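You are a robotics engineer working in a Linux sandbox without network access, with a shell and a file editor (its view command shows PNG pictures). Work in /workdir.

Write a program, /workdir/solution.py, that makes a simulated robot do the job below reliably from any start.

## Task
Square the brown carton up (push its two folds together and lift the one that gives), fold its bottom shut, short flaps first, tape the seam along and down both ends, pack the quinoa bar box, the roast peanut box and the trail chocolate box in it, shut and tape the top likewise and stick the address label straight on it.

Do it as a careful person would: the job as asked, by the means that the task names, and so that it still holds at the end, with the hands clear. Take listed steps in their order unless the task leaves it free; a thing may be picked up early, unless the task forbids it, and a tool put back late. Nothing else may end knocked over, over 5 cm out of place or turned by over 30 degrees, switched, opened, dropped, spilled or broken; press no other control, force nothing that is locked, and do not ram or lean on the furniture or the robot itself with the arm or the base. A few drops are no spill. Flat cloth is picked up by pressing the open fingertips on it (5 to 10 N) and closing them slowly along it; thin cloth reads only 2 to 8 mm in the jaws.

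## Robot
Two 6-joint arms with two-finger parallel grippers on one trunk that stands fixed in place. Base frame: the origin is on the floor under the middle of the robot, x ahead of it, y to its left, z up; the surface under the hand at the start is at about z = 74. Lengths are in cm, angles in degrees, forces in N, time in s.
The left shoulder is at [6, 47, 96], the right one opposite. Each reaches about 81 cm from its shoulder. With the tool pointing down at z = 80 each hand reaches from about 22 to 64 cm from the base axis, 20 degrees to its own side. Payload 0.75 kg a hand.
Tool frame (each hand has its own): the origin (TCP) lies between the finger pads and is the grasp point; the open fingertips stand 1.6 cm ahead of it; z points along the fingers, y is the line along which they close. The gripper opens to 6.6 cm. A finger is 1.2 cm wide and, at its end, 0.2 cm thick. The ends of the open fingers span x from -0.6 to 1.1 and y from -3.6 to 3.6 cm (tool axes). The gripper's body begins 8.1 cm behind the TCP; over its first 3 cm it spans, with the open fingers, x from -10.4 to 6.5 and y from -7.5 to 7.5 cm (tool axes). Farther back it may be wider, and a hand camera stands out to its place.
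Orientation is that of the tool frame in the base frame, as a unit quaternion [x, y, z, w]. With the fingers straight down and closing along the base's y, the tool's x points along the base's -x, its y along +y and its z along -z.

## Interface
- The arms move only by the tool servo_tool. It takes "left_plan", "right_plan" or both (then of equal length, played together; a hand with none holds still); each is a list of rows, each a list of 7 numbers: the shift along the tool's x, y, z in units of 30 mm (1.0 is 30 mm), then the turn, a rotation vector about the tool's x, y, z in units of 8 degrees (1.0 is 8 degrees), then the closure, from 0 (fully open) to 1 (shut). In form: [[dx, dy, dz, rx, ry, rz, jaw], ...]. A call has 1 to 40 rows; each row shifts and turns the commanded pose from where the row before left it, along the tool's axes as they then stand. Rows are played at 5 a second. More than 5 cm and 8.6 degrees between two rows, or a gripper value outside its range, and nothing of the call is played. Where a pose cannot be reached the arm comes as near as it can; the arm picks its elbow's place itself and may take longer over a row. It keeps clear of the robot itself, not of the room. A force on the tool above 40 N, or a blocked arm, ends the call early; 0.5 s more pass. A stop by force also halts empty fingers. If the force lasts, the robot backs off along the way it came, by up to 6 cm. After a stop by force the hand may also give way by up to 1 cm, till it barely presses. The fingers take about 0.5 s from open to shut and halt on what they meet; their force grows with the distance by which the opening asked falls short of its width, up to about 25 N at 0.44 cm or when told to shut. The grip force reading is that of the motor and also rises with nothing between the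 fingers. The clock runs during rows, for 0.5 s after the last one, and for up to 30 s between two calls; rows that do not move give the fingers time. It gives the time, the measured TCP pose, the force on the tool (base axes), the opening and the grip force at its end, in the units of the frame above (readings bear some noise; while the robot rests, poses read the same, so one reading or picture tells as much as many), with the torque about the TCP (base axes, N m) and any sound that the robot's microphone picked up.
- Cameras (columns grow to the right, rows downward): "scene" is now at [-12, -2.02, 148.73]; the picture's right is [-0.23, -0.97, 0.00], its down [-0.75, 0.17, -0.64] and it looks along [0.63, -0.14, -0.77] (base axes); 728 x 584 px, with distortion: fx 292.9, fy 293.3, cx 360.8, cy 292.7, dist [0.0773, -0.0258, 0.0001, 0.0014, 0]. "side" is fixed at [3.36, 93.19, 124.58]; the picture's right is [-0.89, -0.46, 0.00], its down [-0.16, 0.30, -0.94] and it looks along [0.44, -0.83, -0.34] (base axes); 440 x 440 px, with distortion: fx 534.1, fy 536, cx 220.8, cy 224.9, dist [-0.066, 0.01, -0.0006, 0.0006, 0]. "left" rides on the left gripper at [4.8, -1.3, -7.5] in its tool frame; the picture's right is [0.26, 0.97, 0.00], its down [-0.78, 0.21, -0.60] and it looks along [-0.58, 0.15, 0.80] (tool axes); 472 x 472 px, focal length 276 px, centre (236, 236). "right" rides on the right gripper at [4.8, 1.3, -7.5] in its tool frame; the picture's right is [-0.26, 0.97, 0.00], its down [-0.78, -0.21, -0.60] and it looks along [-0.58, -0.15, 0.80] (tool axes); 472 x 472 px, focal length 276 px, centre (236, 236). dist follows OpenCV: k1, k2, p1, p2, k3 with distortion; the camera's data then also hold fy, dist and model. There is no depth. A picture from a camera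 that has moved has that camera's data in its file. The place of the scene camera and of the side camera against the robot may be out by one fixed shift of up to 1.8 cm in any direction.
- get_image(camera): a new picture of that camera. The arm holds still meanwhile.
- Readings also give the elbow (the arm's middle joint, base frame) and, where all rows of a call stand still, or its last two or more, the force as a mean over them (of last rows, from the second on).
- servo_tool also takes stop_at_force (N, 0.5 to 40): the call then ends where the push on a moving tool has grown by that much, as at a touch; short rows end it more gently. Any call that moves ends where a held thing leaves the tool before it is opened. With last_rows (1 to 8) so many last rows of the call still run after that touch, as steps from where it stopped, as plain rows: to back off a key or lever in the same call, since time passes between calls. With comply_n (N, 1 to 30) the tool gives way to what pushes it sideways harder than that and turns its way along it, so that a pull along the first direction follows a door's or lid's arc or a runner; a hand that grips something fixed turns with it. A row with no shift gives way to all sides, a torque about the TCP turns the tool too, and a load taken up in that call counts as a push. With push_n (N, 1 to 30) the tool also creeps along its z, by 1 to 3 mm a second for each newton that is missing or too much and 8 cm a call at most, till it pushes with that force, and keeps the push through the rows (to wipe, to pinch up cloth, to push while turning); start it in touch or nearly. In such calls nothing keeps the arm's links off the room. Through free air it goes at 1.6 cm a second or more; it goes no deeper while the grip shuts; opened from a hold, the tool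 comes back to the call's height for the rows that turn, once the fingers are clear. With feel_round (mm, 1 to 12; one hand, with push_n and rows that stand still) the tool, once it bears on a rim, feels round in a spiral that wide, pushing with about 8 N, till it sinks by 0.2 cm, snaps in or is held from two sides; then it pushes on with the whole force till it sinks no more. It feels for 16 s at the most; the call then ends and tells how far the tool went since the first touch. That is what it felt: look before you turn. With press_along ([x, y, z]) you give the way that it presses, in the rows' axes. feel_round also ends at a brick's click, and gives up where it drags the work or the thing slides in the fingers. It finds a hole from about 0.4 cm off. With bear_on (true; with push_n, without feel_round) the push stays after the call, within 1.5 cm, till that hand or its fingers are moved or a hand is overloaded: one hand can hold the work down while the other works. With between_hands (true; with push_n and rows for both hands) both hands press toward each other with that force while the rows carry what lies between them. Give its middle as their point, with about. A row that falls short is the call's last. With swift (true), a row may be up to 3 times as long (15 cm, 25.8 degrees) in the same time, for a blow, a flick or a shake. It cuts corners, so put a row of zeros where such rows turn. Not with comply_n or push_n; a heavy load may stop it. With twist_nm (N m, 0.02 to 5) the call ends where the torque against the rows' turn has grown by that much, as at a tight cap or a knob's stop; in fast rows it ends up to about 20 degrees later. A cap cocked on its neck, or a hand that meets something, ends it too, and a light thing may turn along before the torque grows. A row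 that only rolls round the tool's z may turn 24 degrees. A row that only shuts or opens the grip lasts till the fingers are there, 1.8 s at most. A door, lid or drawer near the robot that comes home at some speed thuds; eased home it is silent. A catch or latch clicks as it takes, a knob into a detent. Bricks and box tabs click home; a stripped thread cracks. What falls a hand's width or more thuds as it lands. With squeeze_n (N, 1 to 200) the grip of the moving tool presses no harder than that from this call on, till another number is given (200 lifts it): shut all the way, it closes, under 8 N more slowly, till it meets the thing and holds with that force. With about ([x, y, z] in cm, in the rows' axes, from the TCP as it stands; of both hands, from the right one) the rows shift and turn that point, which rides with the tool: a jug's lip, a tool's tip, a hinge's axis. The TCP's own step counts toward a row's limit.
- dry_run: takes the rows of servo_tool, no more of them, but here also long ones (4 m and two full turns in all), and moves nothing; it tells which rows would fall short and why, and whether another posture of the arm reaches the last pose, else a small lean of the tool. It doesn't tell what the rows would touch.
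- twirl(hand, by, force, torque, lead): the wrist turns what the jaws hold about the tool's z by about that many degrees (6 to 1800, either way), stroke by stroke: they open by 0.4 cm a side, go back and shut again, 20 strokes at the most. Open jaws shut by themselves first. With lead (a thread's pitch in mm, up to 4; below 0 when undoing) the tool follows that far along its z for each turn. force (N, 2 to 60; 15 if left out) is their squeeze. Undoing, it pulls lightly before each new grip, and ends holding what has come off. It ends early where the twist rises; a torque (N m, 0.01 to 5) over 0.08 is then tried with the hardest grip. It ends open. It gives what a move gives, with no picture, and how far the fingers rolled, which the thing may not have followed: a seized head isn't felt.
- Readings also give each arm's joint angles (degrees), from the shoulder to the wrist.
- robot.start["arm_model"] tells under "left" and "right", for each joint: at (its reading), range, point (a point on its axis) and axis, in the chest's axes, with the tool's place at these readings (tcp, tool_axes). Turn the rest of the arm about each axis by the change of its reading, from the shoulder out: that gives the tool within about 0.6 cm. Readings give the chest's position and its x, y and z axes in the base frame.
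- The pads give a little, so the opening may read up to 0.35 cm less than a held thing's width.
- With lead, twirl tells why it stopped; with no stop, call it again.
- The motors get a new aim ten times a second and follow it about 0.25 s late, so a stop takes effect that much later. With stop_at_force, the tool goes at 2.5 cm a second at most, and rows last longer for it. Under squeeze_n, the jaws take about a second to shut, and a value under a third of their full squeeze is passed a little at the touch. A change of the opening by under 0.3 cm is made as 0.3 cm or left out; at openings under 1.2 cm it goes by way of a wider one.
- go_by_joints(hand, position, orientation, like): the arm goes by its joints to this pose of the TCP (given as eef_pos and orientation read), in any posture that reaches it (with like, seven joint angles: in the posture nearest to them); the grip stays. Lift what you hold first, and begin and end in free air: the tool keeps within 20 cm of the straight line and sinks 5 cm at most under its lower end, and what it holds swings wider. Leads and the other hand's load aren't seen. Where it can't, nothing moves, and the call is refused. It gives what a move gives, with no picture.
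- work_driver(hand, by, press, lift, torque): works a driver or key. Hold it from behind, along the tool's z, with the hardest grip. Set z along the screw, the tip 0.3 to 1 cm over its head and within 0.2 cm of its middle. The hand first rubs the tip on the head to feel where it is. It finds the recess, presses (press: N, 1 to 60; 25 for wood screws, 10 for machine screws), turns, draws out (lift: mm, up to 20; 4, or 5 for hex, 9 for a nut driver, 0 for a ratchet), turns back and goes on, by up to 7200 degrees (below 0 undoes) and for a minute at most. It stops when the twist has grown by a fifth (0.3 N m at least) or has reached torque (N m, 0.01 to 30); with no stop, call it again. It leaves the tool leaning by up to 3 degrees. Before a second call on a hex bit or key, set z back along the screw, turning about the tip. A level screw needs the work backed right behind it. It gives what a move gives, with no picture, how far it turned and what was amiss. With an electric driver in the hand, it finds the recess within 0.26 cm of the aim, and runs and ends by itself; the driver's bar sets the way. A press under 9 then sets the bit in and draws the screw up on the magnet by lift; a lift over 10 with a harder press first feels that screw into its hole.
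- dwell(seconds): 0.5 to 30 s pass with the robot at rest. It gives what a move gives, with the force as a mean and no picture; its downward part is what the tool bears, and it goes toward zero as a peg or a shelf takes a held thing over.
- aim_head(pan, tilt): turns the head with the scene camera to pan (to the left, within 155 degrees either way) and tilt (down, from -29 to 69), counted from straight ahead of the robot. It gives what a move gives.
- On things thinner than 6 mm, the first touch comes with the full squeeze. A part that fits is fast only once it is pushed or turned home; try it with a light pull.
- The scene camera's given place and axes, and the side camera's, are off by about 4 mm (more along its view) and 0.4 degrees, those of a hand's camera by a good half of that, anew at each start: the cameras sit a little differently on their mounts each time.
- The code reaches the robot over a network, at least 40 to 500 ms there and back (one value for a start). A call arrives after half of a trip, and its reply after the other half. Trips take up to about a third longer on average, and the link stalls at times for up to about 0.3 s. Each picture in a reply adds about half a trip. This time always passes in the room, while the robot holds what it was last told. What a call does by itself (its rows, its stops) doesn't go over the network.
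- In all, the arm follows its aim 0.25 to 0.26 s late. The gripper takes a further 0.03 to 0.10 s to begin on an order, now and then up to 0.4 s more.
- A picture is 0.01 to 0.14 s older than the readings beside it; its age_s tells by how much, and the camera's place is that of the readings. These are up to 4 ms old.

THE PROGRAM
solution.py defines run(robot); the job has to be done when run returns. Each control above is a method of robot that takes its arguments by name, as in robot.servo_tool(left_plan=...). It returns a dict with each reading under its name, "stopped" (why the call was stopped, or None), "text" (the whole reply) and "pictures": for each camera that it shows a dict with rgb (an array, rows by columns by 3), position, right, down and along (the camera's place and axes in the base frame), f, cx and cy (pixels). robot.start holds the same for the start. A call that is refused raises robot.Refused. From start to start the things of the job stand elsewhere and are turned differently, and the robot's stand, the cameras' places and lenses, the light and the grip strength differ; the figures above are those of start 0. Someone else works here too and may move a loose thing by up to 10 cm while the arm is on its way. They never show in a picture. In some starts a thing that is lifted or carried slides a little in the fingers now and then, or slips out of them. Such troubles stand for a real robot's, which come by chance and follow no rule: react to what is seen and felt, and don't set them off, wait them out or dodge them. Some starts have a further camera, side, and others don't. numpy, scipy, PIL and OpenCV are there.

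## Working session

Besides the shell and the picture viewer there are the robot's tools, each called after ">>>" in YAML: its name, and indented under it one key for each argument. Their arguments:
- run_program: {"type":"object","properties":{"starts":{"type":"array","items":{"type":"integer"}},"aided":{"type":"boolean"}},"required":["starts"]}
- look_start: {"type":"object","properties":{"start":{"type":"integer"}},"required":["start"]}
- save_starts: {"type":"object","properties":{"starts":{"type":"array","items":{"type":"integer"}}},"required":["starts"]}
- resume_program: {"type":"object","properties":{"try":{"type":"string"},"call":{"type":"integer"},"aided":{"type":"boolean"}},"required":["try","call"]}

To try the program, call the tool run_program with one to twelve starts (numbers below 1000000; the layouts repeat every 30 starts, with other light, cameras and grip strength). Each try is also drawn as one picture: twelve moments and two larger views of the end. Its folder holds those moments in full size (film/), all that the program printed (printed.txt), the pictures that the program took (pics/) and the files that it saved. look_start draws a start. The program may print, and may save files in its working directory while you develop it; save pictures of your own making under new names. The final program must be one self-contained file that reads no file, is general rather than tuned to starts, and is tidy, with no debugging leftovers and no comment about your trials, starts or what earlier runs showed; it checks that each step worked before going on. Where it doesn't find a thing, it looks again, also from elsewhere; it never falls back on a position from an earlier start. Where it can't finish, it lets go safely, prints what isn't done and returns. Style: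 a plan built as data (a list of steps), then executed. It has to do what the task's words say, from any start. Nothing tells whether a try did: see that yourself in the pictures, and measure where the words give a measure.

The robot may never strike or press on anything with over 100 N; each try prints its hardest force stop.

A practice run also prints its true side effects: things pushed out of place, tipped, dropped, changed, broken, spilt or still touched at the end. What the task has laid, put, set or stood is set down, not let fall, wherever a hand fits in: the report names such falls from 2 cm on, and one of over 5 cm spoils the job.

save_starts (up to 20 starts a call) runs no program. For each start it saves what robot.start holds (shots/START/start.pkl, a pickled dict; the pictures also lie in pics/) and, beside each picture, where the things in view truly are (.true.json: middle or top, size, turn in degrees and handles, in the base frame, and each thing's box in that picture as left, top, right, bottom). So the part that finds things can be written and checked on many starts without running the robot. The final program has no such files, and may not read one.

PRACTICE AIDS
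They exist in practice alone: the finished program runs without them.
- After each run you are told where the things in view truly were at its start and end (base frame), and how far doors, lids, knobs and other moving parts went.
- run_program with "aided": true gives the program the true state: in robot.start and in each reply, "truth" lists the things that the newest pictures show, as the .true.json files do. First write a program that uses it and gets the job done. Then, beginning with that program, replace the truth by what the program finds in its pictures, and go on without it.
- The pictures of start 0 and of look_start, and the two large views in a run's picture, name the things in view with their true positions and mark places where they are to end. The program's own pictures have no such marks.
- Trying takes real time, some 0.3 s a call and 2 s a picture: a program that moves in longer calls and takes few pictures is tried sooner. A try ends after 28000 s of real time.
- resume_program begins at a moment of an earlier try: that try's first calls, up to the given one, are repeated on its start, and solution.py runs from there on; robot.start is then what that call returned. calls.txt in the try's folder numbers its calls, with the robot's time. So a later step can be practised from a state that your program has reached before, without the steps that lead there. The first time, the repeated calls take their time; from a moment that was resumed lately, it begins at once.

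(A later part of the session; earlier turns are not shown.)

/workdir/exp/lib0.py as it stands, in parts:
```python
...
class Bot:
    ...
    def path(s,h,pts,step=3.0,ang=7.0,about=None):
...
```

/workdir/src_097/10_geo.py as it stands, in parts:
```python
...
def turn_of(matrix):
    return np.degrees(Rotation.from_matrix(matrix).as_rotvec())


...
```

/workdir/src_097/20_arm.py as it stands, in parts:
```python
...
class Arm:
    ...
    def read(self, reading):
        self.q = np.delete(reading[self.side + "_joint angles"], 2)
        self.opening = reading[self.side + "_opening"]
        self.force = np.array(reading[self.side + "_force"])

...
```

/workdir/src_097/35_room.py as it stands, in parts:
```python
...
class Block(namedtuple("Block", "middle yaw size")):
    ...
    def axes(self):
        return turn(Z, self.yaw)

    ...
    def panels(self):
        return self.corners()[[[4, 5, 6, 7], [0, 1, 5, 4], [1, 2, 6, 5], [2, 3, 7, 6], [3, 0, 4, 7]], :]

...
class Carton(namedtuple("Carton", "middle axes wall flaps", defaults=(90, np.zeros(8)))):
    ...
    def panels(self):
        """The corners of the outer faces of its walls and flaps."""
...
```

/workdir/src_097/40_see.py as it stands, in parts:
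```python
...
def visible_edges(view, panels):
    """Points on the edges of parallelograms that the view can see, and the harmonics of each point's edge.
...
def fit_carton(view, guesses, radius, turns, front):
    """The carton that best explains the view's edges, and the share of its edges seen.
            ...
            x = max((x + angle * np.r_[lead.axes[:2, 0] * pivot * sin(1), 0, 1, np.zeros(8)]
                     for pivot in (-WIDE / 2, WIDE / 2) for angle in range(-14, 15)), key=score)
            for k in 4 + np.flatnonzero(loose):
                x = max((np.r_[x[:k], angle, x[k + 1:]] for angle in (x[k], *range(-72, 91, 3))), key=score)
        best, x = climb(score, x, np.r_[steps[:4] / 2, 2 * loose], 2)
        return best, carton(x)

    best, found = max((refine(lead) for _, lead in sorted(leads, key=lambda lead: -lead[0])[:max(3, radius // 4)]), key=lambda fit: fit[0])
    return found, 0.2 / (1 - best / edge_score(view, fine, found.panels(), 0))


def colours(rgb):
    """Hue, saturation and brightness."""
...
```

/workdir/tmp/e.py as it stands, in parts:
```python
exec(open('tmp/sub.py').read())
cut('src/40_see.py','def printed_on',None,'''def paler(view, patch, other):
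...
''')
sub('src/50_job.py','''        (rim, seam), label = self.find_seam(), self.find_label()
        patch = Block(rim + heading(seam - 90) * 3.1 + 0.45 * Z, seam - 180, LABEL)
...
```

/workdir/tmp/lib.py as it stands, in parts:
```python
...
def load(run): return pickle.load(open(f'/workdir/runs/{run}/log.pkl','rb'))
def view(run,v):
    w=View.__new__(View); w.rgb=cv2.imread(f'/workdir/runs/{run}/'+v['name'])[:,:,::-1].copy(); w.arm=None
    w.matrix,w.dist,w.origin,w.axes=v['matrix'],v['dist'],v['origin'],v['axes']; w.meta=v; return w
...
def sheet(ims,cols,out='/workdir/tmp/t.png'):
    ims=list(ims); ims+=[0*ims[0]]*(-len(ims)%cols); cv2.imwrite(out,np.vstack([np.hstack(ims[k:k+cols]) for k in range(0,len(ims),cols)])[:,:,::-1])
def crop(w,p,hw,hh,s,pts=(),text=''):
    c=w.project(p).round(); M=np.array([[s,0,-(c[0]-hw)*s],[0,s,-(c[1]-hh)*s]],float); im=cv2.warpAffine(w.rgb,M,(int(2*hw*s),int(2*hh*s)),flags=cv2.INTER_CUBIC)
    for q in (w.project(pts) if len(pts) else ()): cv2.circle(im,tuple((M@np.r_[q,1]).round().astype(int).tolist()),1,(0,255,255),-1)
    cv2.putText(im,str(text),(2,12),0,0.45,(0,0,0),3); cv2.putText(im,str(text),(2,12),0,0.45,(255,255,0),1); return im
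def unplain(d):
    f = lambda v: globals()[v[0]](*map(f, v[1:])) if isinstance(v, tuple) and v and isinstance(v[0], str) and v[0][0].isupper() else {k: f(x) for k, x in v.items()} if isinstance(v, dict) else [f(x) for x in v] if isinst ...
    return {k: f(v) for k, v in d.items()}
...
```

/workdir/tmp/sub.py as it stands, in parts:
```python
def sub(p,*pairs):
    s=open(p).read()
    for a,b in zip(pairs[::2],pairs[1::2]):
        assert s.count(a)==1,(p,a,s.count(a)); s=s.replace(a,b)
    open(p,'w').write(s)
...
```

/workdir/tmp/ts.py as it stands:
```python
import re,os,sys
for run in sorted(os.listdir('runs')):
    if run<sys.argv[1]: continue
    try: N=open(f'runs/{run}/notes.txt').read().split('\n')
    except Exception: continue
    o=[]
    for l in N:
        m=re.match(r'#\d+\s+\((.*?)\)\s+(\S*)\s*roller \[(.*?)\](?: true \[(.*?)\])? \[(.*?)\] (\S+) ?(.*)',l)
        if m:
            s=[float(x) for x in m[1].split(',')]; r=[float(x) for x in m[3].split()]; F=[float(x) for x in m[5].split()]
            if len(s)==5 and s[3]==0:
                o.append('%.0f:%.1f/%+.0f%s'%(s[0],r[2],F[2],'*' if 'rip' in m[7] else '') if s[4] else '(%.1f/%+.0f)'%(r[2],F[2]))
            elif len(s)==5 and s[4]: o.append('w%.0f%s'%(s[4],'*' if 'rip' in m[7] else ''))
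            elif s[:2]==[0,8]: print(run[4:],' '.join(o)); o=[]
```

View /workdir/tmp/a.png

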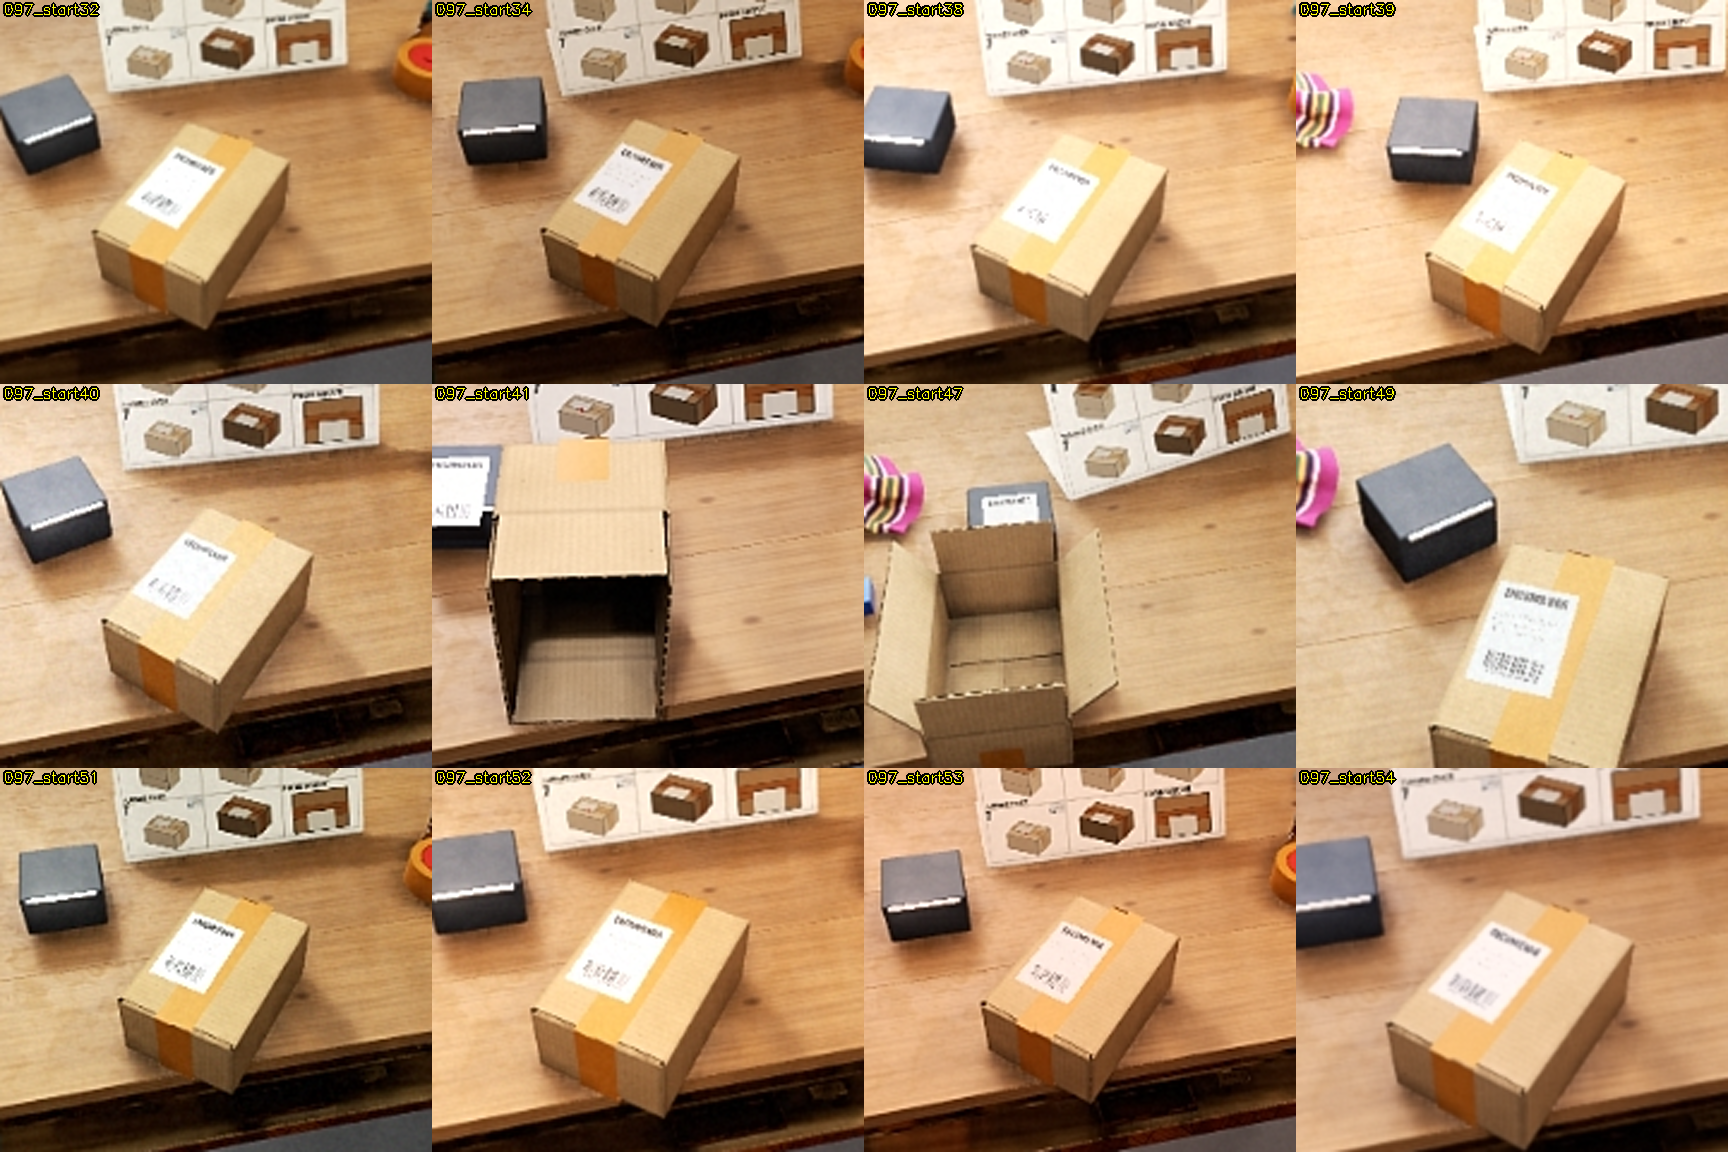

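```bash
cd /workdir && sed -n '/-- 14/,$p' runs/097_start41/notes.txt | sed -e 's/  */ /g' | cut -c1-170 | head -14; for r in runs/097_*; do echo $r $(sed -n '/-- 14/,/-- 15/p' $r/notes.txt | grep "carton \[" | head -4 | sed -e 's/  */ /g' -e 's/.*carton//' -e 's/\(q ....\).*T/\1 T/' | cut -c1-70 | sed -n 2p); done; sed -n 1,72p src/40_see.py; cat tmp/lib.py
```

```text
#290 -- 14 turn the carton over
#291 carton [ 43.6 -12.4 86.5] yaw 140 wall 87 q 0.54 [90. 90. 90. 90.] T [47.7, -6.2, 86.6] 141.0 90
#302 carton [44.9 -8.2 85.5] yaw -102 wall 89 q 0.30 [] T [45.7, 0.0, 85.4] -100.0 92
#302 carton [44.9 -8.2 85.5] yaw -102 wall 89 q 0.30 [] T [45.7, 0.0, 85.4] -100.0 92
#303 carton [44.9 -8.2 85.5] yaw -102 wall 89 q 0.30 [] T [45.7, 0.0, 85.4] -100.0 92
#303 carton [44.9 -8.2 85.5] yaw -102 wall 89 q 0.30 [] T [45.7, 0.0, 85.4] -100.0 92
#305 carton [35.1 -6. 85.8] yaw -103 wall 87 q 0.33 [] T [45.7, 0.0, 85.4] -100.0 92 rw=88 rb=90 fb=90
#305 carton [42.2 -4. 85.9] yaw -162 wall 86 q 0.25 [] T [45.7, 0.0, 85.4] -100.0 92 rw=88 rb=90 fb=90
#308 carton [42.3 -8.9 85.7] yaw -111 wall 87 q 0.17 [] T [45.7, 0.0, 85.4] -100.0 92 rw=88 rb=90 bb=90 fb=90 lb=90
#308 carton [ 48.2 -10.9 86.4] yaw -160 wall 82 q 0.21 [] T [45.7, 0.0, 85.4] -100.0 92 rw=88 rb=90 bb=90 fb=90 lb=90
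#309 TROUBLE the carton was not found [('carry', 'self.check_turned(stations[-1])'), ('check_turned', 'if self.find_carton().axes[2] @ goal.axes[2] < 0.7:'), ('find_carto
#316 carton [44.9 -8.2 85.5] yaw -102 wall 89 q 0.30 [] T [45.7, 0.0, 85.4] -100.0 92
#316 carton [44.9 -8.2 85.5] yaw -102 wall 89 q 0.30 [] T [45.7, 0.0, 85.4] -100.0 92
#317 carton [44.9 -8.2 85.5] yaw -102 wall 89 q 0.30 [] T [45.7, 0.0, 85.4] -100.0 92
runs/097_start32 [43.9 -8.4 85.8] yaw -103 wall 86 q 0.48 T [45.4, 0.0, 85.4] -100.0 9
runs/097_start34 [44.1 -8.5 85.7] yaw -107 wall 88 q 0.48 T [45.9, -0.1, 85.4] -103.0
runs/097_start38 [43.5 -8.4 85.6] yaw -102 wall 88 q 0.50 T [45.2, -0.7, 85.4] -101.0
runs/097_start39 [39.3 -9.1 85.3] yaw -97 wall 90 q 0.42 T [40.3, -1.2, 85.4] -97.0 93
runs/097_start40 [45. -8.6 85.4] yaw -102 wall 90 q 0.49 T [45.8, -1.0, 85.4] 80.0 90
runs/097_start41 [44.9 -8.2 85.5] yaw -102 wall 89 q 0.30 T [45.7, 0.0, 85.4] -100.0 9
runs/097_start47 [39. -8.9 85.4] yaw -100 wall 90 q 0.40 T [40.2, -0.9, 85.4] -99.0 92
runs/097_start49 [39.4 -9. 85.4] yaw -101 wall 90 q 0.48 T [40.5, -1.2, 85.4] -99.0 91
runs/097_start51 [42.8 -8. 85.4] yaw -104 wall 90 q 0.59 T [44.7, -0.7, 85.4] -103.0 9
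runs/097_start52 [43.7 -8.3 85.4] yaw -101 wall 90 q 0.42 T [45.1, -0.1, 85.4] -99.0 9
runs/097_start53 [41.4 -7.7 85.3] yaw -97 wall 90 q 0.43 T [42.7, -0.6, 85.4] -98.0 92
runs/097_start54 [44.2 -8.1 85.5] yaw -102 wall 89 q 0.47 T [45.4, -0.6, 85.4] -101.0


# ---------------------------------------------------------------- fitting models to pictures

def sample(image, pixels):
    if not pixels.size:
        return np.zeros(pixels.shape[:-1] + image.shape[2:])
    flat = pixels.reshape(-1, pixels.shape[-2], 2).astype(np.float32)
    return cv2.remap(image, flat, None, cv2.INTER_LINEAR).reshape(pixels.shape[:-1] + image.shape[2:])


def blur(image, sigma):
    return cv2.GaussianBlur(image.astype(np.float32), (0, 0), sigma)


def ramp(value, width):
    return np.clip(value / width + 0.5, 0, 1)


def climb(score, x, steps, halvings=3):
    """The nearest summit of a score, sought one coordinate at a time."""
    best = score(x)
    for scale in 0.5 ** np.arange(halvings + 1):
        for _ in range(8):
            before = best
            for step in np.diag(steps)[np.flatnonzero(steps)] * scale:
                for trial in (x + step, x - step):
                    if (value := score(trial)) > best:
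                        best, x = value, trial
                        break
            if best == before:
                break
    return best, x


def edge_field(rgb):
    """Each pixel's edge, as two harmonics of its direction; dense texture counts for little."""
    light = np.log(blur(rgb, 0.6) + 12)
    light = np.dstack([light.mean(2), 2 * (light[..., 0] - light[..., 1]), light[..., 1] - light[..., 2]])
    slope = cv2.Scharr(light, -1, 1, 0) + 1j * cv2.Scharr(light, -1, 0, 1)
    tensor = ((slope / 32) ** 2).sum(2) + 1e-12
    strength, direction = np.sqrt(abs(tensor)), tensor / abs(tensor)
    strength = strength / (blur(strength, 1.5) + 0.02)
    return np.dstack([part(strength * direction ** k) for k in (1, 2) for part in (np.real, np.imag)])


def visible_edges(view, panels):
    """Points on the edges of parallelograms that the view can see, and the harmonics of each point's edge.

    A panel that is seen edge-on counts for less, since its edges fall together.
    """
    sides = np.roll(panels, -1, 1) - panels
    shares = (np.arange(8) + 0.5)[:, None] / 8
    points = (panels[:, :, None] + sides[:, :, None] * shares).reshape(-1, 3)
    steps = np.repeat(sides.reshape(-1, 3), len(shares), 0) / len(shares)
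    to_local = np.linalg.inv(np.stack([sides[:, 0], sides[:, 1], unit(np.cross(sides[:, 0], sides[:, 1]))], 1))
    ends, eye = (points - panels[:, :1]) @ to_local, (view.origin - panels[:, :1]) @ to_local
    hits = ends + (eye - ends) * (ends[..., 2:] / (ends[..., 2:] - eye[..., 2:]))
    hidden = ((ends[..., 2] * np.sign(eye[..., 2]) < -0.45) & (abs(hits[..., :2] - 0.5) < 0.5).all(2)).any(0)
    seen = ~hidden & view.holds(points)
    facing = abs(eye[:, 0, 2]) / np.linalg.norm(view.origin - panels[:, 0], axis=1)
    points, steps = points[seen], (steps * np.repeat(np.interp(facing, [0, 0.2], [0.3, 1]), 4 * len(shares))[:, None])[seen]
    across = (view.project(points + steps / 2) - view.project(points - steps / 2)) @ [1j, -1]
    direction = (across / abs(across)) ** 2
    return points, np.stack([part(abs(across) * direction ** k) / 2 for k in (1, 2) for part in (np.real, np.imag)], 1)


def edge_score(view, field, panels, doubt):
    points, harmonics = visible_edges(view, panels)
    return (sample(field, view.project(points)) * harmonics).sum() - doubt * 2 * np.hypot(*harmonics.T[:2]).sum()


import pickle,glob,sys,os,numpy as np,cv2
np.set_printoptions(precision=1,suppress=True,linewidth=200)
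exec(''.join(open(f).read() for f in sorted(glob.glob('/workdir/src/[0-8]*.py'))))
def load(run): return pickle.load(open(f'/workdir/runs/{run}/log.pkl','rb'))
def view(run,v):
    w=View.__new__(View); w.rgb=cv2.imread(f'/workdir/runs/{run}/'+v['name'])[:,:,::-1].copy(); w.arm=None
    w.matrix,w.dist,w.origin,w.axes=v['matrix'],v['dist'],v['origin'],v['axes']; w.meta=v; return w
def named(run,name): return view(run,next(v for v in load(run)['views'] if v['name'].startswith(name)))
import json
STARTS=sorted(int(s) for s in os.listdir('/workdir/shots'))
def shot(s,cam='scene'):
    r=pickle.load(open(f'/workdir/shots/{s}/start.pkl','rb')); T={t['name']:t for f in glob.glob(f'/workdir/shots/{s}/pics/*.true.json') for t in json.load(open(f))['things']}
    return View(r['pictures'][cam]),T
def blk(t): return Block(vec(*t['centre']),t['yaw'],vec(*t['size']))
def sheet(ims,cols,out='/workdir/tmp/t.png'):
    ims=list(ims); ims+=[0*ims[0]]*(-len(ims)%cols); cv2.imwrite(out,np.vstack([np.hstack(ims[k:k+cols]) for k in range(0,len(ims),cols)])[:,:,::-1])
def crop(w,p,hw,hh,s,pts=(),text=''):
    c=w.project(p).round(); M=np.array([[s,0,-(c[0]-hw)*s],[0,s,-(c[1]-hh)*s]],float); im=cv2.warpAffine(w.rgb,M,(int(2*hw*s),int(2*hh*s)),flags=cv2.INTER_CUBIC)
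    for q in (w.project(pts) if len(pts) else ()): cv2.circle(im,tuple((M@np.r_[q,1]).round().astype(int).tolist()),1,(0,255,255),-1)
    cv2.putText(im,str(text),(2,12),0,0.45,(0,0,0),3); cv2.putText(im,str(text),(2,12),0,0.45,(255,255,0),1); return im
def unplain(d):
    f = lambda v: globals()[v[0]](*map(f, v[1:])) if isinstance(v, tuple) and v and isinstance(v[0], str) and v[0][0].isupper() else {k: f(x) for k, x in v.items()} if isinstance(v, dict) else [f(x) for x in v] if isinstance(v, list) else v
    return {k: f(v) for k, v in d.items()}
def job_at(run,snap):
    job=Job.__new__(Job); job.__dict__.update(unplain(load(run)['snaps'][snap]['job'])); return job
```

```bash
cd /workdir && cat > tmp/q.py <<'E'
import re,os,sys,collections
Q=collections.defaultdict(list)
for run in sorted(os.listdir('runs')):
    if run<'081': continue
    try: N=open(f'runs/{run}/notes.txt').read().split('\n')
    except Exception: continue
    k=None; seen=set()
    for l in N:
        m=re.match(r'#\d+ -- (\d+)',l)
        if m: k=int(m[1])
        m=re.match(r'#(\d+) carton .* q (\S+)',l)
        if m and m[1] not in seen and os.path.exists(f'runs/{run}/{int(m[1]):03d}s.png'): Q[k].append((float(m[2]),run[9:]+'#'+m[1])); seen.add(m[1])
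for k in sorted(Q): 
    s=sorted(Q[k]); print(k,len(s),'med %.2f'%s[len(s)//2][0],' '.join('%.2f:%s'%x for x in s[:7]))
E
python3 tmp/q.py; nproc
```

```text
2Traceback (most recent call last):
  File "/workdir/tmp/q.py", line 13, in <module>
    for k in sorted(Q):
             ~~~~~~^^^
TypeError: '<' not supported between instances of 'NoneType' and 'int'
```

```bash
cd /workdir && sed -i 's/k=None;/k=-1;/' tmp/q.py && python3 tmp/q.py
```

```text
-1 18 med 0.52 0.49:18#355 0.49:18#364 0.50:18#346 0.50:18#373 0.51:18#290 0.51:18#290 0.51:18#319
1 22 med 0.52 0.45:40#31 0.47:17#31 0.48:20#31 0.49:21#31 0.49:47#31 0.50:39#31 0.51:18#31
5 130 med 0.54 0.42:49#127 0.45:40#80 0.47:17#78 0.47:39#95 0.48:12#110 0.48:12#98 0.48:21#80
6 53 med 0.48 0.24:12#122 0.25:12#121 0.26:12#165 0.28:12#166 0.41:13#137 0.43:12#134 0.43:49#128
7 30 med 0.47 0.15:12#179 0.15:12#193 0.15:12#194 0.15:12#207 0.15:12#208 0.16:12#180 0.41:6#160
8 52 med 0.61 0.41:6#161 0.47:52#158 0.50:18#148 0.52:52#165 0.53:32#142 0.53:54#142 0.53:6#170
9 24 med 0.67 0.59:51#191 0.60:52#205 0.61:6#187 0.62:6#204 0.63:6#188 0.64:19#186 0.64:32#174
10 37 med 0.66 0.59:51#214 0.61:39#197 0.62:17#236 0.62:6#206 0.63:17#221 0.63:34#208 0.63:52#213
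11 23 med 0.62 0.57:18#203 0.58:20#205 0.58:49#212 0.59:19#217 0.59:6#230 0.60:13#219 0.60:17#244
12 23 med 0.63 0.60:19#244 0.60:32#225 0.61:20#232 0.61:6#231 0.61:6#258 0.62:13#246 0.62:14#221
13 160 med 0.49 0.35:6#513 0.36:6#359 0.36:6#499 0.37:6#335 0.37:6#493 0.38:39#270 0.38:6#345
14 88 med 0.48 0.29:41#344 0.30:41#302 0.30:41#303 0.30:41#316 0.30:41#317 0.30:41#330 0.30:41#331
15 27 med 0.55 0.44:6#567 0.44:6#585 0.45:6#578 0.50:34#342 0.51:16#325 0.51:17#367 0.51:19#345
16 4 med 0.56 0.55:6#597 0.56:47#349 0.56:47#360 0.56:47#371
17 26 med 0.54 0.48:49#346 0.50:17#381 0.50:19#359 0.52:16#339 0.52:39#353 0.53:14#319 0.53:16#352
18 21 med 0.54 0.48:17#395 0.49:49#360 0.51:16#369 0.51:19#381 0.51:21#344 0.52:39#367 0.53:14#333
19 42 med 0.48 0.39:39#392 0.39:49#385 0.42:54#400 0.44:16#394 0.44:17#420 0.44:18#375 0.45:15#360
20 42 med 0.58 0.50:14#366 0.50:51#420 0.51:18#386 0.53:52#434 0.53:54#408 0.54:39#400 0.54:54#424
21 21 med 0.60 0.55:17#461 0.57:13#612 0.57:18#418 0.57:38#413 0.57:51#452 0.57:53#424 0.58:40#428
22 21 med 0.61 0.55:38#429 0.58:13#627 0.58:17#476 0.58:18#432 0.59:49#442 0.59:54#456 0.60:18#431
23 21 med 0.62 0.56:17#484 0.57:13#635 0.58:18#439 0.59:19#470 0.59:39#456 0.60:18#440 0.61:14#421
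24 25 med 0.67 0.54:18#471 0.54:21#450 0.56:21#464 0.57:18#456 0.57:18#488 0.58:21#484 0.59:18#468
25 125 med 0.51 0.33:18#579 0.38:18#570 0.39:18#561 0.40:38#486 0.40:51#639 0.40:51#657 0.41:51#591
26 33 med 0.56 0.39:49#551 0.46:49#543 0.47:38#533 0.49:54#559 0.50:18#688 0.50:53#544 0.51:52#567
```

```bash
cd /workdir && cat > tmp/wq.py <<'E'
exec(open('/workdir/tmp/lib.py').read())
ims=[]
for run in sorted(glob.glob('runs/097_*')):
    run=run[5:]; V=[v for v in load(run)['views'] if v['step'].startswith(('14 ','6 ')) and v['name'].endswith('s.png')][:5]
    o=[]
    for v in V:
        W=unplain(v['world'])
        if not W['hoped']: continue
        w=view(run,v); g=W['carton']._replace(flaps=W['flaps']); h=W['hoped'][0]._replace(flaps=W['flaps'])
        for tag,G in (('wrong',g),('right',h)):
            f,q=fit_carton(w,[G],12,range(-24,25,4),W['corner'][0]); o.append('%s %.2f d%.0f a%.0f'%(tag,q,np.linalg.norm(f.middle-G.middle),np.linalg.norm(turn_of(f.axes@G.axes.T))))
        if abs(h.axes[2,0])>0.7 and len(o)<5: ims.append(crop(w,f.middle,50,70,3,visible_edges(w,f.panels())[0],run[4:]+' %.2f'%q))
    print(run,' | '.join(o))
sheet(ims,6)
E
python3 tmp/wq.py
```

```text
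097_start32 wrong 0.22 d10 a2 | right 0.45 d0 a0 | wrong 0.26 d6 a25 | right 0.48 d0 a5 | wrong 0.22 d8 a7 | right 0.43 d0 a0
097_start34 wrong 0.20 d9 a6 | right 0.50 d1 a0 | wrong 0.23 d6 a23 | right 0.48 d1 a9 | wrong 0.21 d11 a12 | right 0.46 d0 a5
097_start38 wrong 0.21 d10 a0 | right 0.46 d0 a1 | wrong 0.27 d6 a23 | right 0.50 d0 a5 | wrong 0.20 d11 a10 | right 0.47 d1 a8
097_start39 wrong 0.23 d10 a0 | right 0.46 d0 a2 | wrong 0.31 d6 a33 | right 0.42 d1 a1 | wrong 0.21 d8 a1 | right 0.45 d0 a2
097_start40 wrong 0.17 d8 a1 | right 0.48 d1 a2 | wrong 0.29 d6 a25 | right 0.49 d1 a4 | wrong 0.24 d5 a9 | right 0.46 d0 a1
097_start41 wrong 0.24 d11 a1 | right 0.53 d0 a1 | wrong 0.20 d5 a23 | right 0.30 d1 a4 | wrong 0.21 d5 a23 | right 0.30 d1 a4
097_start47 wrong 0.18 d8 a9 | right 0.45 d0 a0 | wrong 0.34 d6 a30 | right 0.40 d1 a2 | wrong 0.20 d7 a11 | right 0.48 d0 a1
097_start49 wrong 0.20 d9 a4 | right 0.46 d0 a0 | wrong 0.24 d6 a24 | right 0.48 d1 a2 | wrong 0.19 d7 a3 | right 0.45 d0 a2
097_start51 wrong 0.20 d12 a5 | right 0.46 d1 a0 | wrong 0.27 d5 a24 | right 0.59 d0 a6 | wrong 0.24 d9 a13 | right 0.46 d1 a3
097_start52 wrong 0.19 d8 a7 | right 0.44 d0 a1 | wrong 0.22 d11 a26 | right 0.42 d1 a2 | wrong 0.19 d9 a5 | right 0.46 d1 a6
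097_start53 wrong 0.20 d9 a0 | right 0.49 d0 a1 | wrong 0.30 d5 a31 | right 0.43 d2 a1 | wrong 0.21 d7 a2 | right 0.50 d1 a0
097_start54 wrong 0.17 d11 a3 | right 0.47 d0 a1 | wrong 0.22 d4 a27 | right 0.47 d1 a4 | wrong 0.17 d10 a7 | right 0.42 d0 a1
```

View /workdir/tmp/t.png

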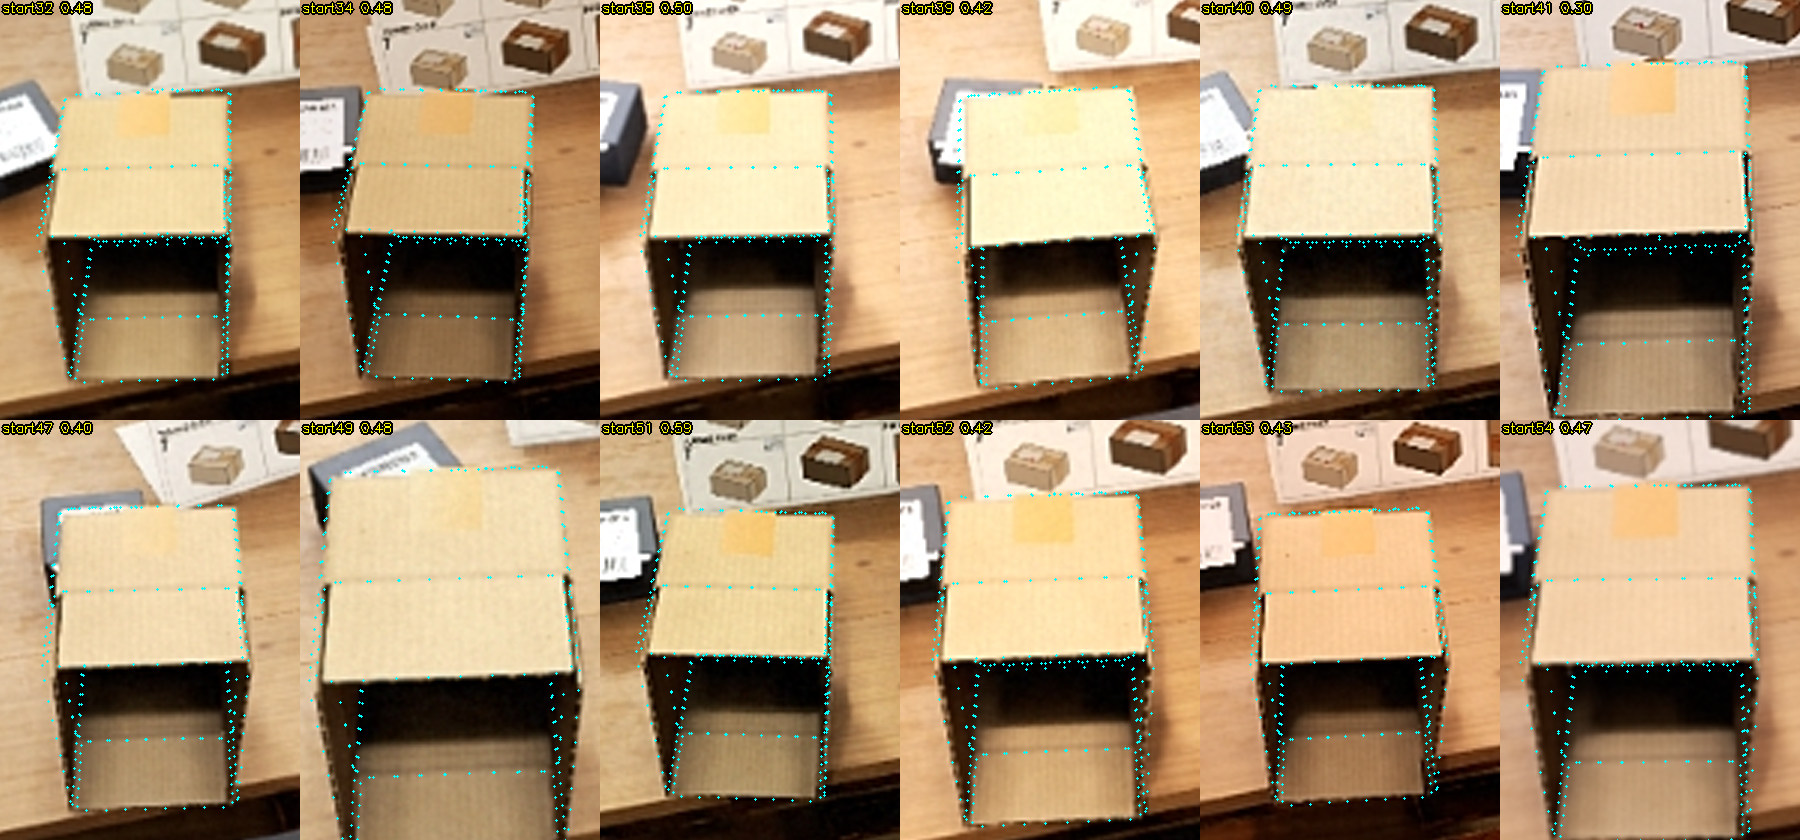

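```bash
cd /workdir && python3 - <<'E'
exec(open('tmp/sub.py').read())
sub('src/50_job.py','''                    return found
            return None
''','''                    return found
            expected = min(np.linalg.norm(found.middle - guess.middle) for guess in guesses) < 3
            return found if expected and seen > 0.23 and view.arm is None else None
''')
E
python3 tmp/ts.py 097 | cut -c1-300; grep -a -e "taped" runs/097_start51/notes.txt; grep -n "def taped" -A22 src/40_see.py; sed -n '/-- 10/,/-- 11/p' runs/097_start51/notes.txt | cut -c1-420; for r in 52 54; do sed -n '/-- 8/,/-- 9/p' runs/097_start$r/notes.txt | sed -e 's/  */ /g' | cut -c1-150; done
```

```text
start32 w9* (2.3/-2) (2.3/-5) -10:0.8/+6* -10:0.8/+6 -8:0.8/+4* -5:0.8/+4* -3:0.7/+4* -0:0.9/+2* 2:0.8/+4* 5:0.8/+2* 8:0.9/+1* 10:0.8/+2* w7
start32 w9* (2.0/-4) (2.1/-5) -10:0.4/+6* -10:0.5/+6 -8:0.7/+5* -5:0.7/+4* -3:0.8/+4* -0:0.7/-1* 2:0.9/+4* 5:0.7/+4* 8:0.8/+4* 10:0.8/+4* w7*
start34 w9* (2.2/-3) (2.2/-7) -10:1.4/+11* -10:1.4/+10 -8:1.1/+6* -5:0.8/+5* -3:0.8/+5* -0:0.7/+2* 2:0.8/+2* 5:0.8/+1* 8:0.7/-1* 10:0.8/+0* w7
start34 w9* (2.1/-3) (2.1/-2) -10:1.0/+10* -10:1.0/+10 -8:0.7/+4* -5:0.8/+5* -3:0.7/+3* -0:0.7/+2* 2:0.8/+4* 5:0.8/+4* 8:0.8/+1* 10:0.8/+1* w7*
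start38 w9* (2.5/-2) (2.7/-6) -10:1.5/+10* -10:1.4/+9 -8:1.2/+6* -5:1.2/+5* -3:1.1/+5* -0:1.2/+6* 2:1.1/+5* 5:1.2/+2* 8:1.1/+1* 10:1.2/+1* w7 w9*
start38 w9* (2.3/-3) (2.6/-5) -10:1.0/+8* -10:1.0/+6 -8:1.0/+5* -5:1.1/+4* -3:0.9/+3* -0:1.1/+3* 2:1.1/+5* 5:1.0/+3* 8:1.0/+2* 10:1.0/+1* w7 w9*
start39 w9* (2.5/-2) (2.5/-4) -10:0.9/+8* -10:0.9/+8 -8:1.0/+3* -5:1.0/+5* -3:1.1/+5* -0:0.9/+3* 2:1.0/+2* 5:1.1/+2* 8:0.9/-0* 10:1.0/-0* w7*
start39 w9* (2.3/-4) (2.4/-4) -10:0.8/+7* -10:0.8/+8 -8:0.8/+2* -5:0.9/+2* -3:0.9/+4* -0:0.9/+6* 2:0.7/+3* 5:0.9/+2* 8:0.8/+1* 10:0.8/+1* w7*
start40 w9* (1.9/-3) (2.4/-6) -10:1.2/+12* -10:1.2/+11 -8:0.9/+6* -5:0.9/+6* -3:0.9/+6* -0:1.0/+5* 2:0.9/+5* 5:0.9/+4* 8:0.9/+2* 10:1.0/+3* w7*
start40 w9* (2.2/-4) (2.8/-5) -10:1.0/+10* -10:1.0/+12 -8:1.3/+6* -5:1.3/+6* -3:1.3/+5* -0:1.3/+6* 2:1.3/+5* 5:1.4/+4* 8:1.3/+3* 10:1.3/+2* w7
start41 w9* (2.5/-3) (2.7/-6) -10:1.7/+12* -10:1.7/+11 -8:1.4/+6* -5:1.0/+4* -3:1.1/+5* -0:1.1/+2* 2:1.1/+3* 5:1.1/+4* 8:1.1/+2* 10:1.2/+2* w7*
start47 w9* (2.4/-3) (2.5/-2) -10:1.1/+10* -10:1.1/+9 -8:0.9/+6* -5:0.9/+3* -3:1.0/+4* -0:0.9/+0* 2:0.9/+1* 5:0.9/+1* 8:1.0/+1* 10:1.0/+0* w7
start49 w9* (2.1/-2) (2.1/-5) -10:1.0/+10* -10:1.0/+9 -8:0.7/+5* -5:0.8/+6* -3:0.8/+5* -0:0.8/+1* 2:0.8/+6* 5:0.8/+4* 8:0.8/+3* 10:0.5/-3* w7*
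start49 w9* (2.0/-4) (2.1/-6) -10:1.0/+10* -10:1.0/+10 -8:0.7/+3* -5:0.9/+5* -3:0.7/+2* -0:0.8/+4* 2:0.8/+2* 5:0.7/+4* 8:0.7/+4* 10:0.8/+2* w7*
start51 w9* (2.4/-2) (2.4/-4) -10:0.7/+6* -10:0.8/+7 -8:0.8/+4* -5:0.9/+4* -3:0.9/+4* -0:0.8/+2* 2:0.9/+4* 5:1.0/+0* 8:0.8/-2* 10:0.9/+2* w7*
start51 w9* (2.4/-4) (2.3/-6) -10:0.7/+6* -10:0.7/+6 -8:0.7/+2* -5:0.8/+3* -3:0.7/+2* -0:0.8/+1* 2:0.8/+4* 5:0.7/+1* 8:0.7/+1* 10:0.8/+0* w7*
start51 w9* (2.5/-3) (2.3/-5) -10:0.6/+4* -10:0.6/+5 -8:0.8/+2* -5:0.7/+2* -3:0.8/+2* -0:0.8/+0* 2:0.8/+5* 5:0.8/+0* 8:0.7/-1* 10:0.7/-0* w7*
start51 w9* (2.5/-4) (2.7/-4) -10:0.5/+4* -10:0.5/+4 -8:0.9/+3* -5:1.2/+4* -3:1.1/+3* -0:1.2/+2* 2:1.1/+6* 5:1.1/-0* 8:1.1/+1* 10:1.1/-0* w7*
start52 w9* (2.2/-1) (2.5/-8) -10:0.8/+6* -10:0.8/+6 -8:1.0/+5* -5:1.0/+5* -3:1.0/+5* -0:1.0/+6* 2:1.0/+6* 5:1.1/+3* 8:1.1/+3* 10:0.8/-2* w7*
start52 w9* (2.3/-4) (2.4/-4) -10:0.5/+3* -10:0.4/+4 -8:0.9/+2* -5:0.9/+2* -3:0.8/+3* -0:1.0/+4* 2:0.9/+5* 5:0.9/+3* 8:0.9/+1* 10:0.8/+1* w7*
start53 w9* (2.6/-2) (2.8/-7) -10:0.9/+8* -10:0.9/+8 -8:1.2/+4* -5:1.2/+6* -3:1.3/+4* -0:1.2/+3* 2:1.3/+4* 5:1.3/+2* 8:1.2/+1* 10:1.3/+2* w7*
start53 w9* (2.6/-4) (2.8/-5) -10:0.5/+4* -10:0.5/+3 -8:0.9/+2* -5:1.3/+4* -3:1.3/+4* -0:1.2/+2* 2:1.3/+4* 5:1.3/+4* 8:1.2/+2* 10:1.2/+1* w7
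start54 w9* (2.4/-4) (2.5/-6) -10:1.4/+8* -10:1.4/+9 -8:1.0/+4* -5:0.9/+5* -3:0.9/+3* -0:0.9/+2* 2:1.0/+1* 5:0.8/+0* 8:0.9/+0* 10:0.9/+0* w7*
start54 w9* (2.7/-4) (2.6/-6) -10:0.8/+5* -10:0.8/+5 -8:0.9/+2* -5:1.1/+3* -3:1.0/+0* -0:1.0/-1* 2:1.0/+1* 5:1.0/+2* 8:1.0/+1* 10:0.9/+2* w7*
#322 taped [1 1 1 1 1 1 1 1 1 1 1 1 1]
#324 taped [1 1 1 1 1 1 1 1 1 1 1 1 1]
#559 taped [1 1 1 1 1 1 1 1 1 1 1 1 1]
#561 taped [1 0 1 1 1 1 1 1 1 1 1 1 1]
#625 taped [1 1 1 1 1 1 1 1 1 1 1 1 1]
#627 taped [1 0 1 1 1 1 1 1 1 1 1 1 1]
#691 taped [1 1 1 1 1 1 1 1 1 1 1 1 1]
#693 taped [1 1 1 1 1 1 1 1 1 1 1 1 0]
251:def taped(view, spots, across):
252-    """Whether tape lies at each of some spots on the seam's line: it differs in colour from the card on both sides."""
253-    saturation = colours(view.rgb)[1]
254-    card_left, left, right, card_right = sample(saturation, view.project(spots + vec(-4, -1.3, 1.3, 4)[:, None, None] * across))
255-    return (abs(left + right - card_left - card_right) > 0.15) & view.holds(spots)
256-
257-
258-def paler(view, patch, other):
259-    """Whether one flat patch has much less colour than another."""
260-    grid, saturation = np.array([(x, y, 0) for x, y in product(np.linspace(-0.3, 0.3, 12), repeat=2)]), colours(view.rgb)[1]
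261-    here, there = (sample(saturation, view.project(p.middle + grid * p.size @ p.axes.T)) for p in (patch, other))
262-    return np.median(here) < 0.6 * np.median(there)
#191 -- 10 press the bottom's short flaps down
#199 carton [43.1 -9.3 86.5] yaw 91 wall 81 q 0.65 [ -8. -10.  39.  53.] T [51.0, -10.6, 86.6] 91.0 90
#207 TROUBLE the move was stopped: stopped in row 1 (right hand): the force on the tool passed its limit at 41 N (the readings are from after the stop); the commanded pose is now the measured one [('carry_out', 'action(job, *arguments)'), ('set_short', 'body.insist(paths({arm: [(angle, min(1, (angle - 60) / 25)) '), ('insist', 'self.move({arm: [pose] for arm, pose in zip(paths, stage)}, ')] L lag[0. 0. 0.] F[ 2. -1. 
#214 carton [42.9 -8.8 86.5] yaw 90 wall 86 q 0.59 [-10. -10.  48.  52.] T [50.8, -9.6, 86.6] 90.0 90
#226   hold L lag[ 0.2  0.5 -0.4] F[  6. -13.   3.] R lag[ 0.1 -0.8 -0.5] F[ 4. 10.  4.] T [50.6, -9.0, 86.6] 90.0 90 rb=151 lb=151 rw=89 lw=89 bb=-10 fb=-9 bt=3
#230 carton [42.8 -8.4 86.5] yaw 90 wall 89 q 0.65 [ -6. -10.  98.  92.] T [50.7, -9.0, 86.6] 90.0 90
#230 -- 11 turn the carton for taping the bottom
#134 -- 8 fold the bottom's right short flap
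#142 carton [43.6 -9.2 86.5] yaw 92 wall 87 q 0.57 [-10. -10. 7. -0.] T [51.6, -8.5, 86.6] 93.0 90
#154 hold L lag[-0.4 -0.4 0.1] F[2. 6. 1.] R lag[-1.6 2.4 0.3] F[-2. -9. 2.] T [56.8, -6.1, 86.6] 124.0 90 rb=4 rw=58 lb=6 bb=-9 lw=58 fb=-10
#158 carton [49. -7.8 86.5] yaw 124 wall 66 q 0.47 [ -8. -10. 0. 8.] T [56.7, -5.7, 86.6] 125.0 90
#158 TROUBLE a flap has sprung back [('steps', 't = carry_out(job, actions)'), ('carry_out', 'action(job, *arguments)'), ('fold_short', 'self.check_fl
#165 carton [49. -7.8 86.5] yaw 124 wall 66 q 0.52 [ -9. -10. 0. 8.] T [56.7, -5.7, 86.6] 125.0 90
#173 carton [43.7 -7.9 86.5] yaw 91 wall 75 q 0.60 [-12. -10. 2. 4.] T [51.5, -9.2, 86.6] 92.0 90
#185 hold L lag[-0.1 0.1 0. ] F[ 2. -1. 1.] R lag[ 0.1 -0.2 -0. ] F[-4. -1. 4.] T [51.9, -6.8, 86.8] 93.0 90 lb=88 lw=89 rw=89 bb=-9 fb=-10
#189 carton [44.1 -7.8 86.5] yaw 92 wall 88 q 0.57 [-12. -10. -39. 54.] T [52.0, -6.9, 86.6] 93.0 90
#189 -- 9 fold the bottom's left short flap
#134 -- 8 fold the bottom's right short flap
#142 carton [44.3 -8.6 86.5] yaw 91 wall 88 q 0.53 [ -9. -10. 8. -2.] T [51.5, -9.1, 86.6] 90.0 90
#154 hold L lag[-0.4 -0.5 0.1] F[-2. 8. 1.] R lag[-1.6 1.2 -1.2] F[-6. -9. 23.] T [54.2, -8.2, 86.6] 105.0 90 rb=15 lb=42 rw=70 lw=70 bb=-12 fb=-15
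#158 carton [46.4 -7.2 86.5] yaw 102 wall 78 q 0.55 [-10. -10. 8. 25.] T [53.6, -7.4, 86.6] 102.0 90 rb=4
#158 TROUBLE a flap has sprung back [('steps', 't = carry_out(job, actions)'), ('carry_out', 'action(job, *arguments)'), ('fold_short', 'self.check_fl
#165 carton [46.4 -7.2 86.5] yaw 102 wall 78 q 0.59 [-10. -10. 8. 25.] T [53.6, -7.4, 86.6] 102.0 90 rb=4
#173 carton [44.4 -8.2 86.5] yaw 90 wall 79 q 0.56 [-10. -11. 4. 24.] T [51.3, -10.0, 86.6] 90.0 90 rb=4
#185 hold L lag[-0.1 -0.2 0.4] F[ 3. -1. -2.] R lag[0.4 0. 0.9] F[-4. -0. 5.] T [52.3, -8.9, 86.6] 91.0 90 lb=102 rb=4 lw=88 rw=88 bb=-9 fb=-9
#189 carton [45.2 -8.2 86.5] yaw 90 wall 88 q 0.62 [-13. -10. 4. 62.] T [52.4, -8.9, 86.6] 91.0 90 rb=4
#189 -- 9 fold the bottom's left short flap
```

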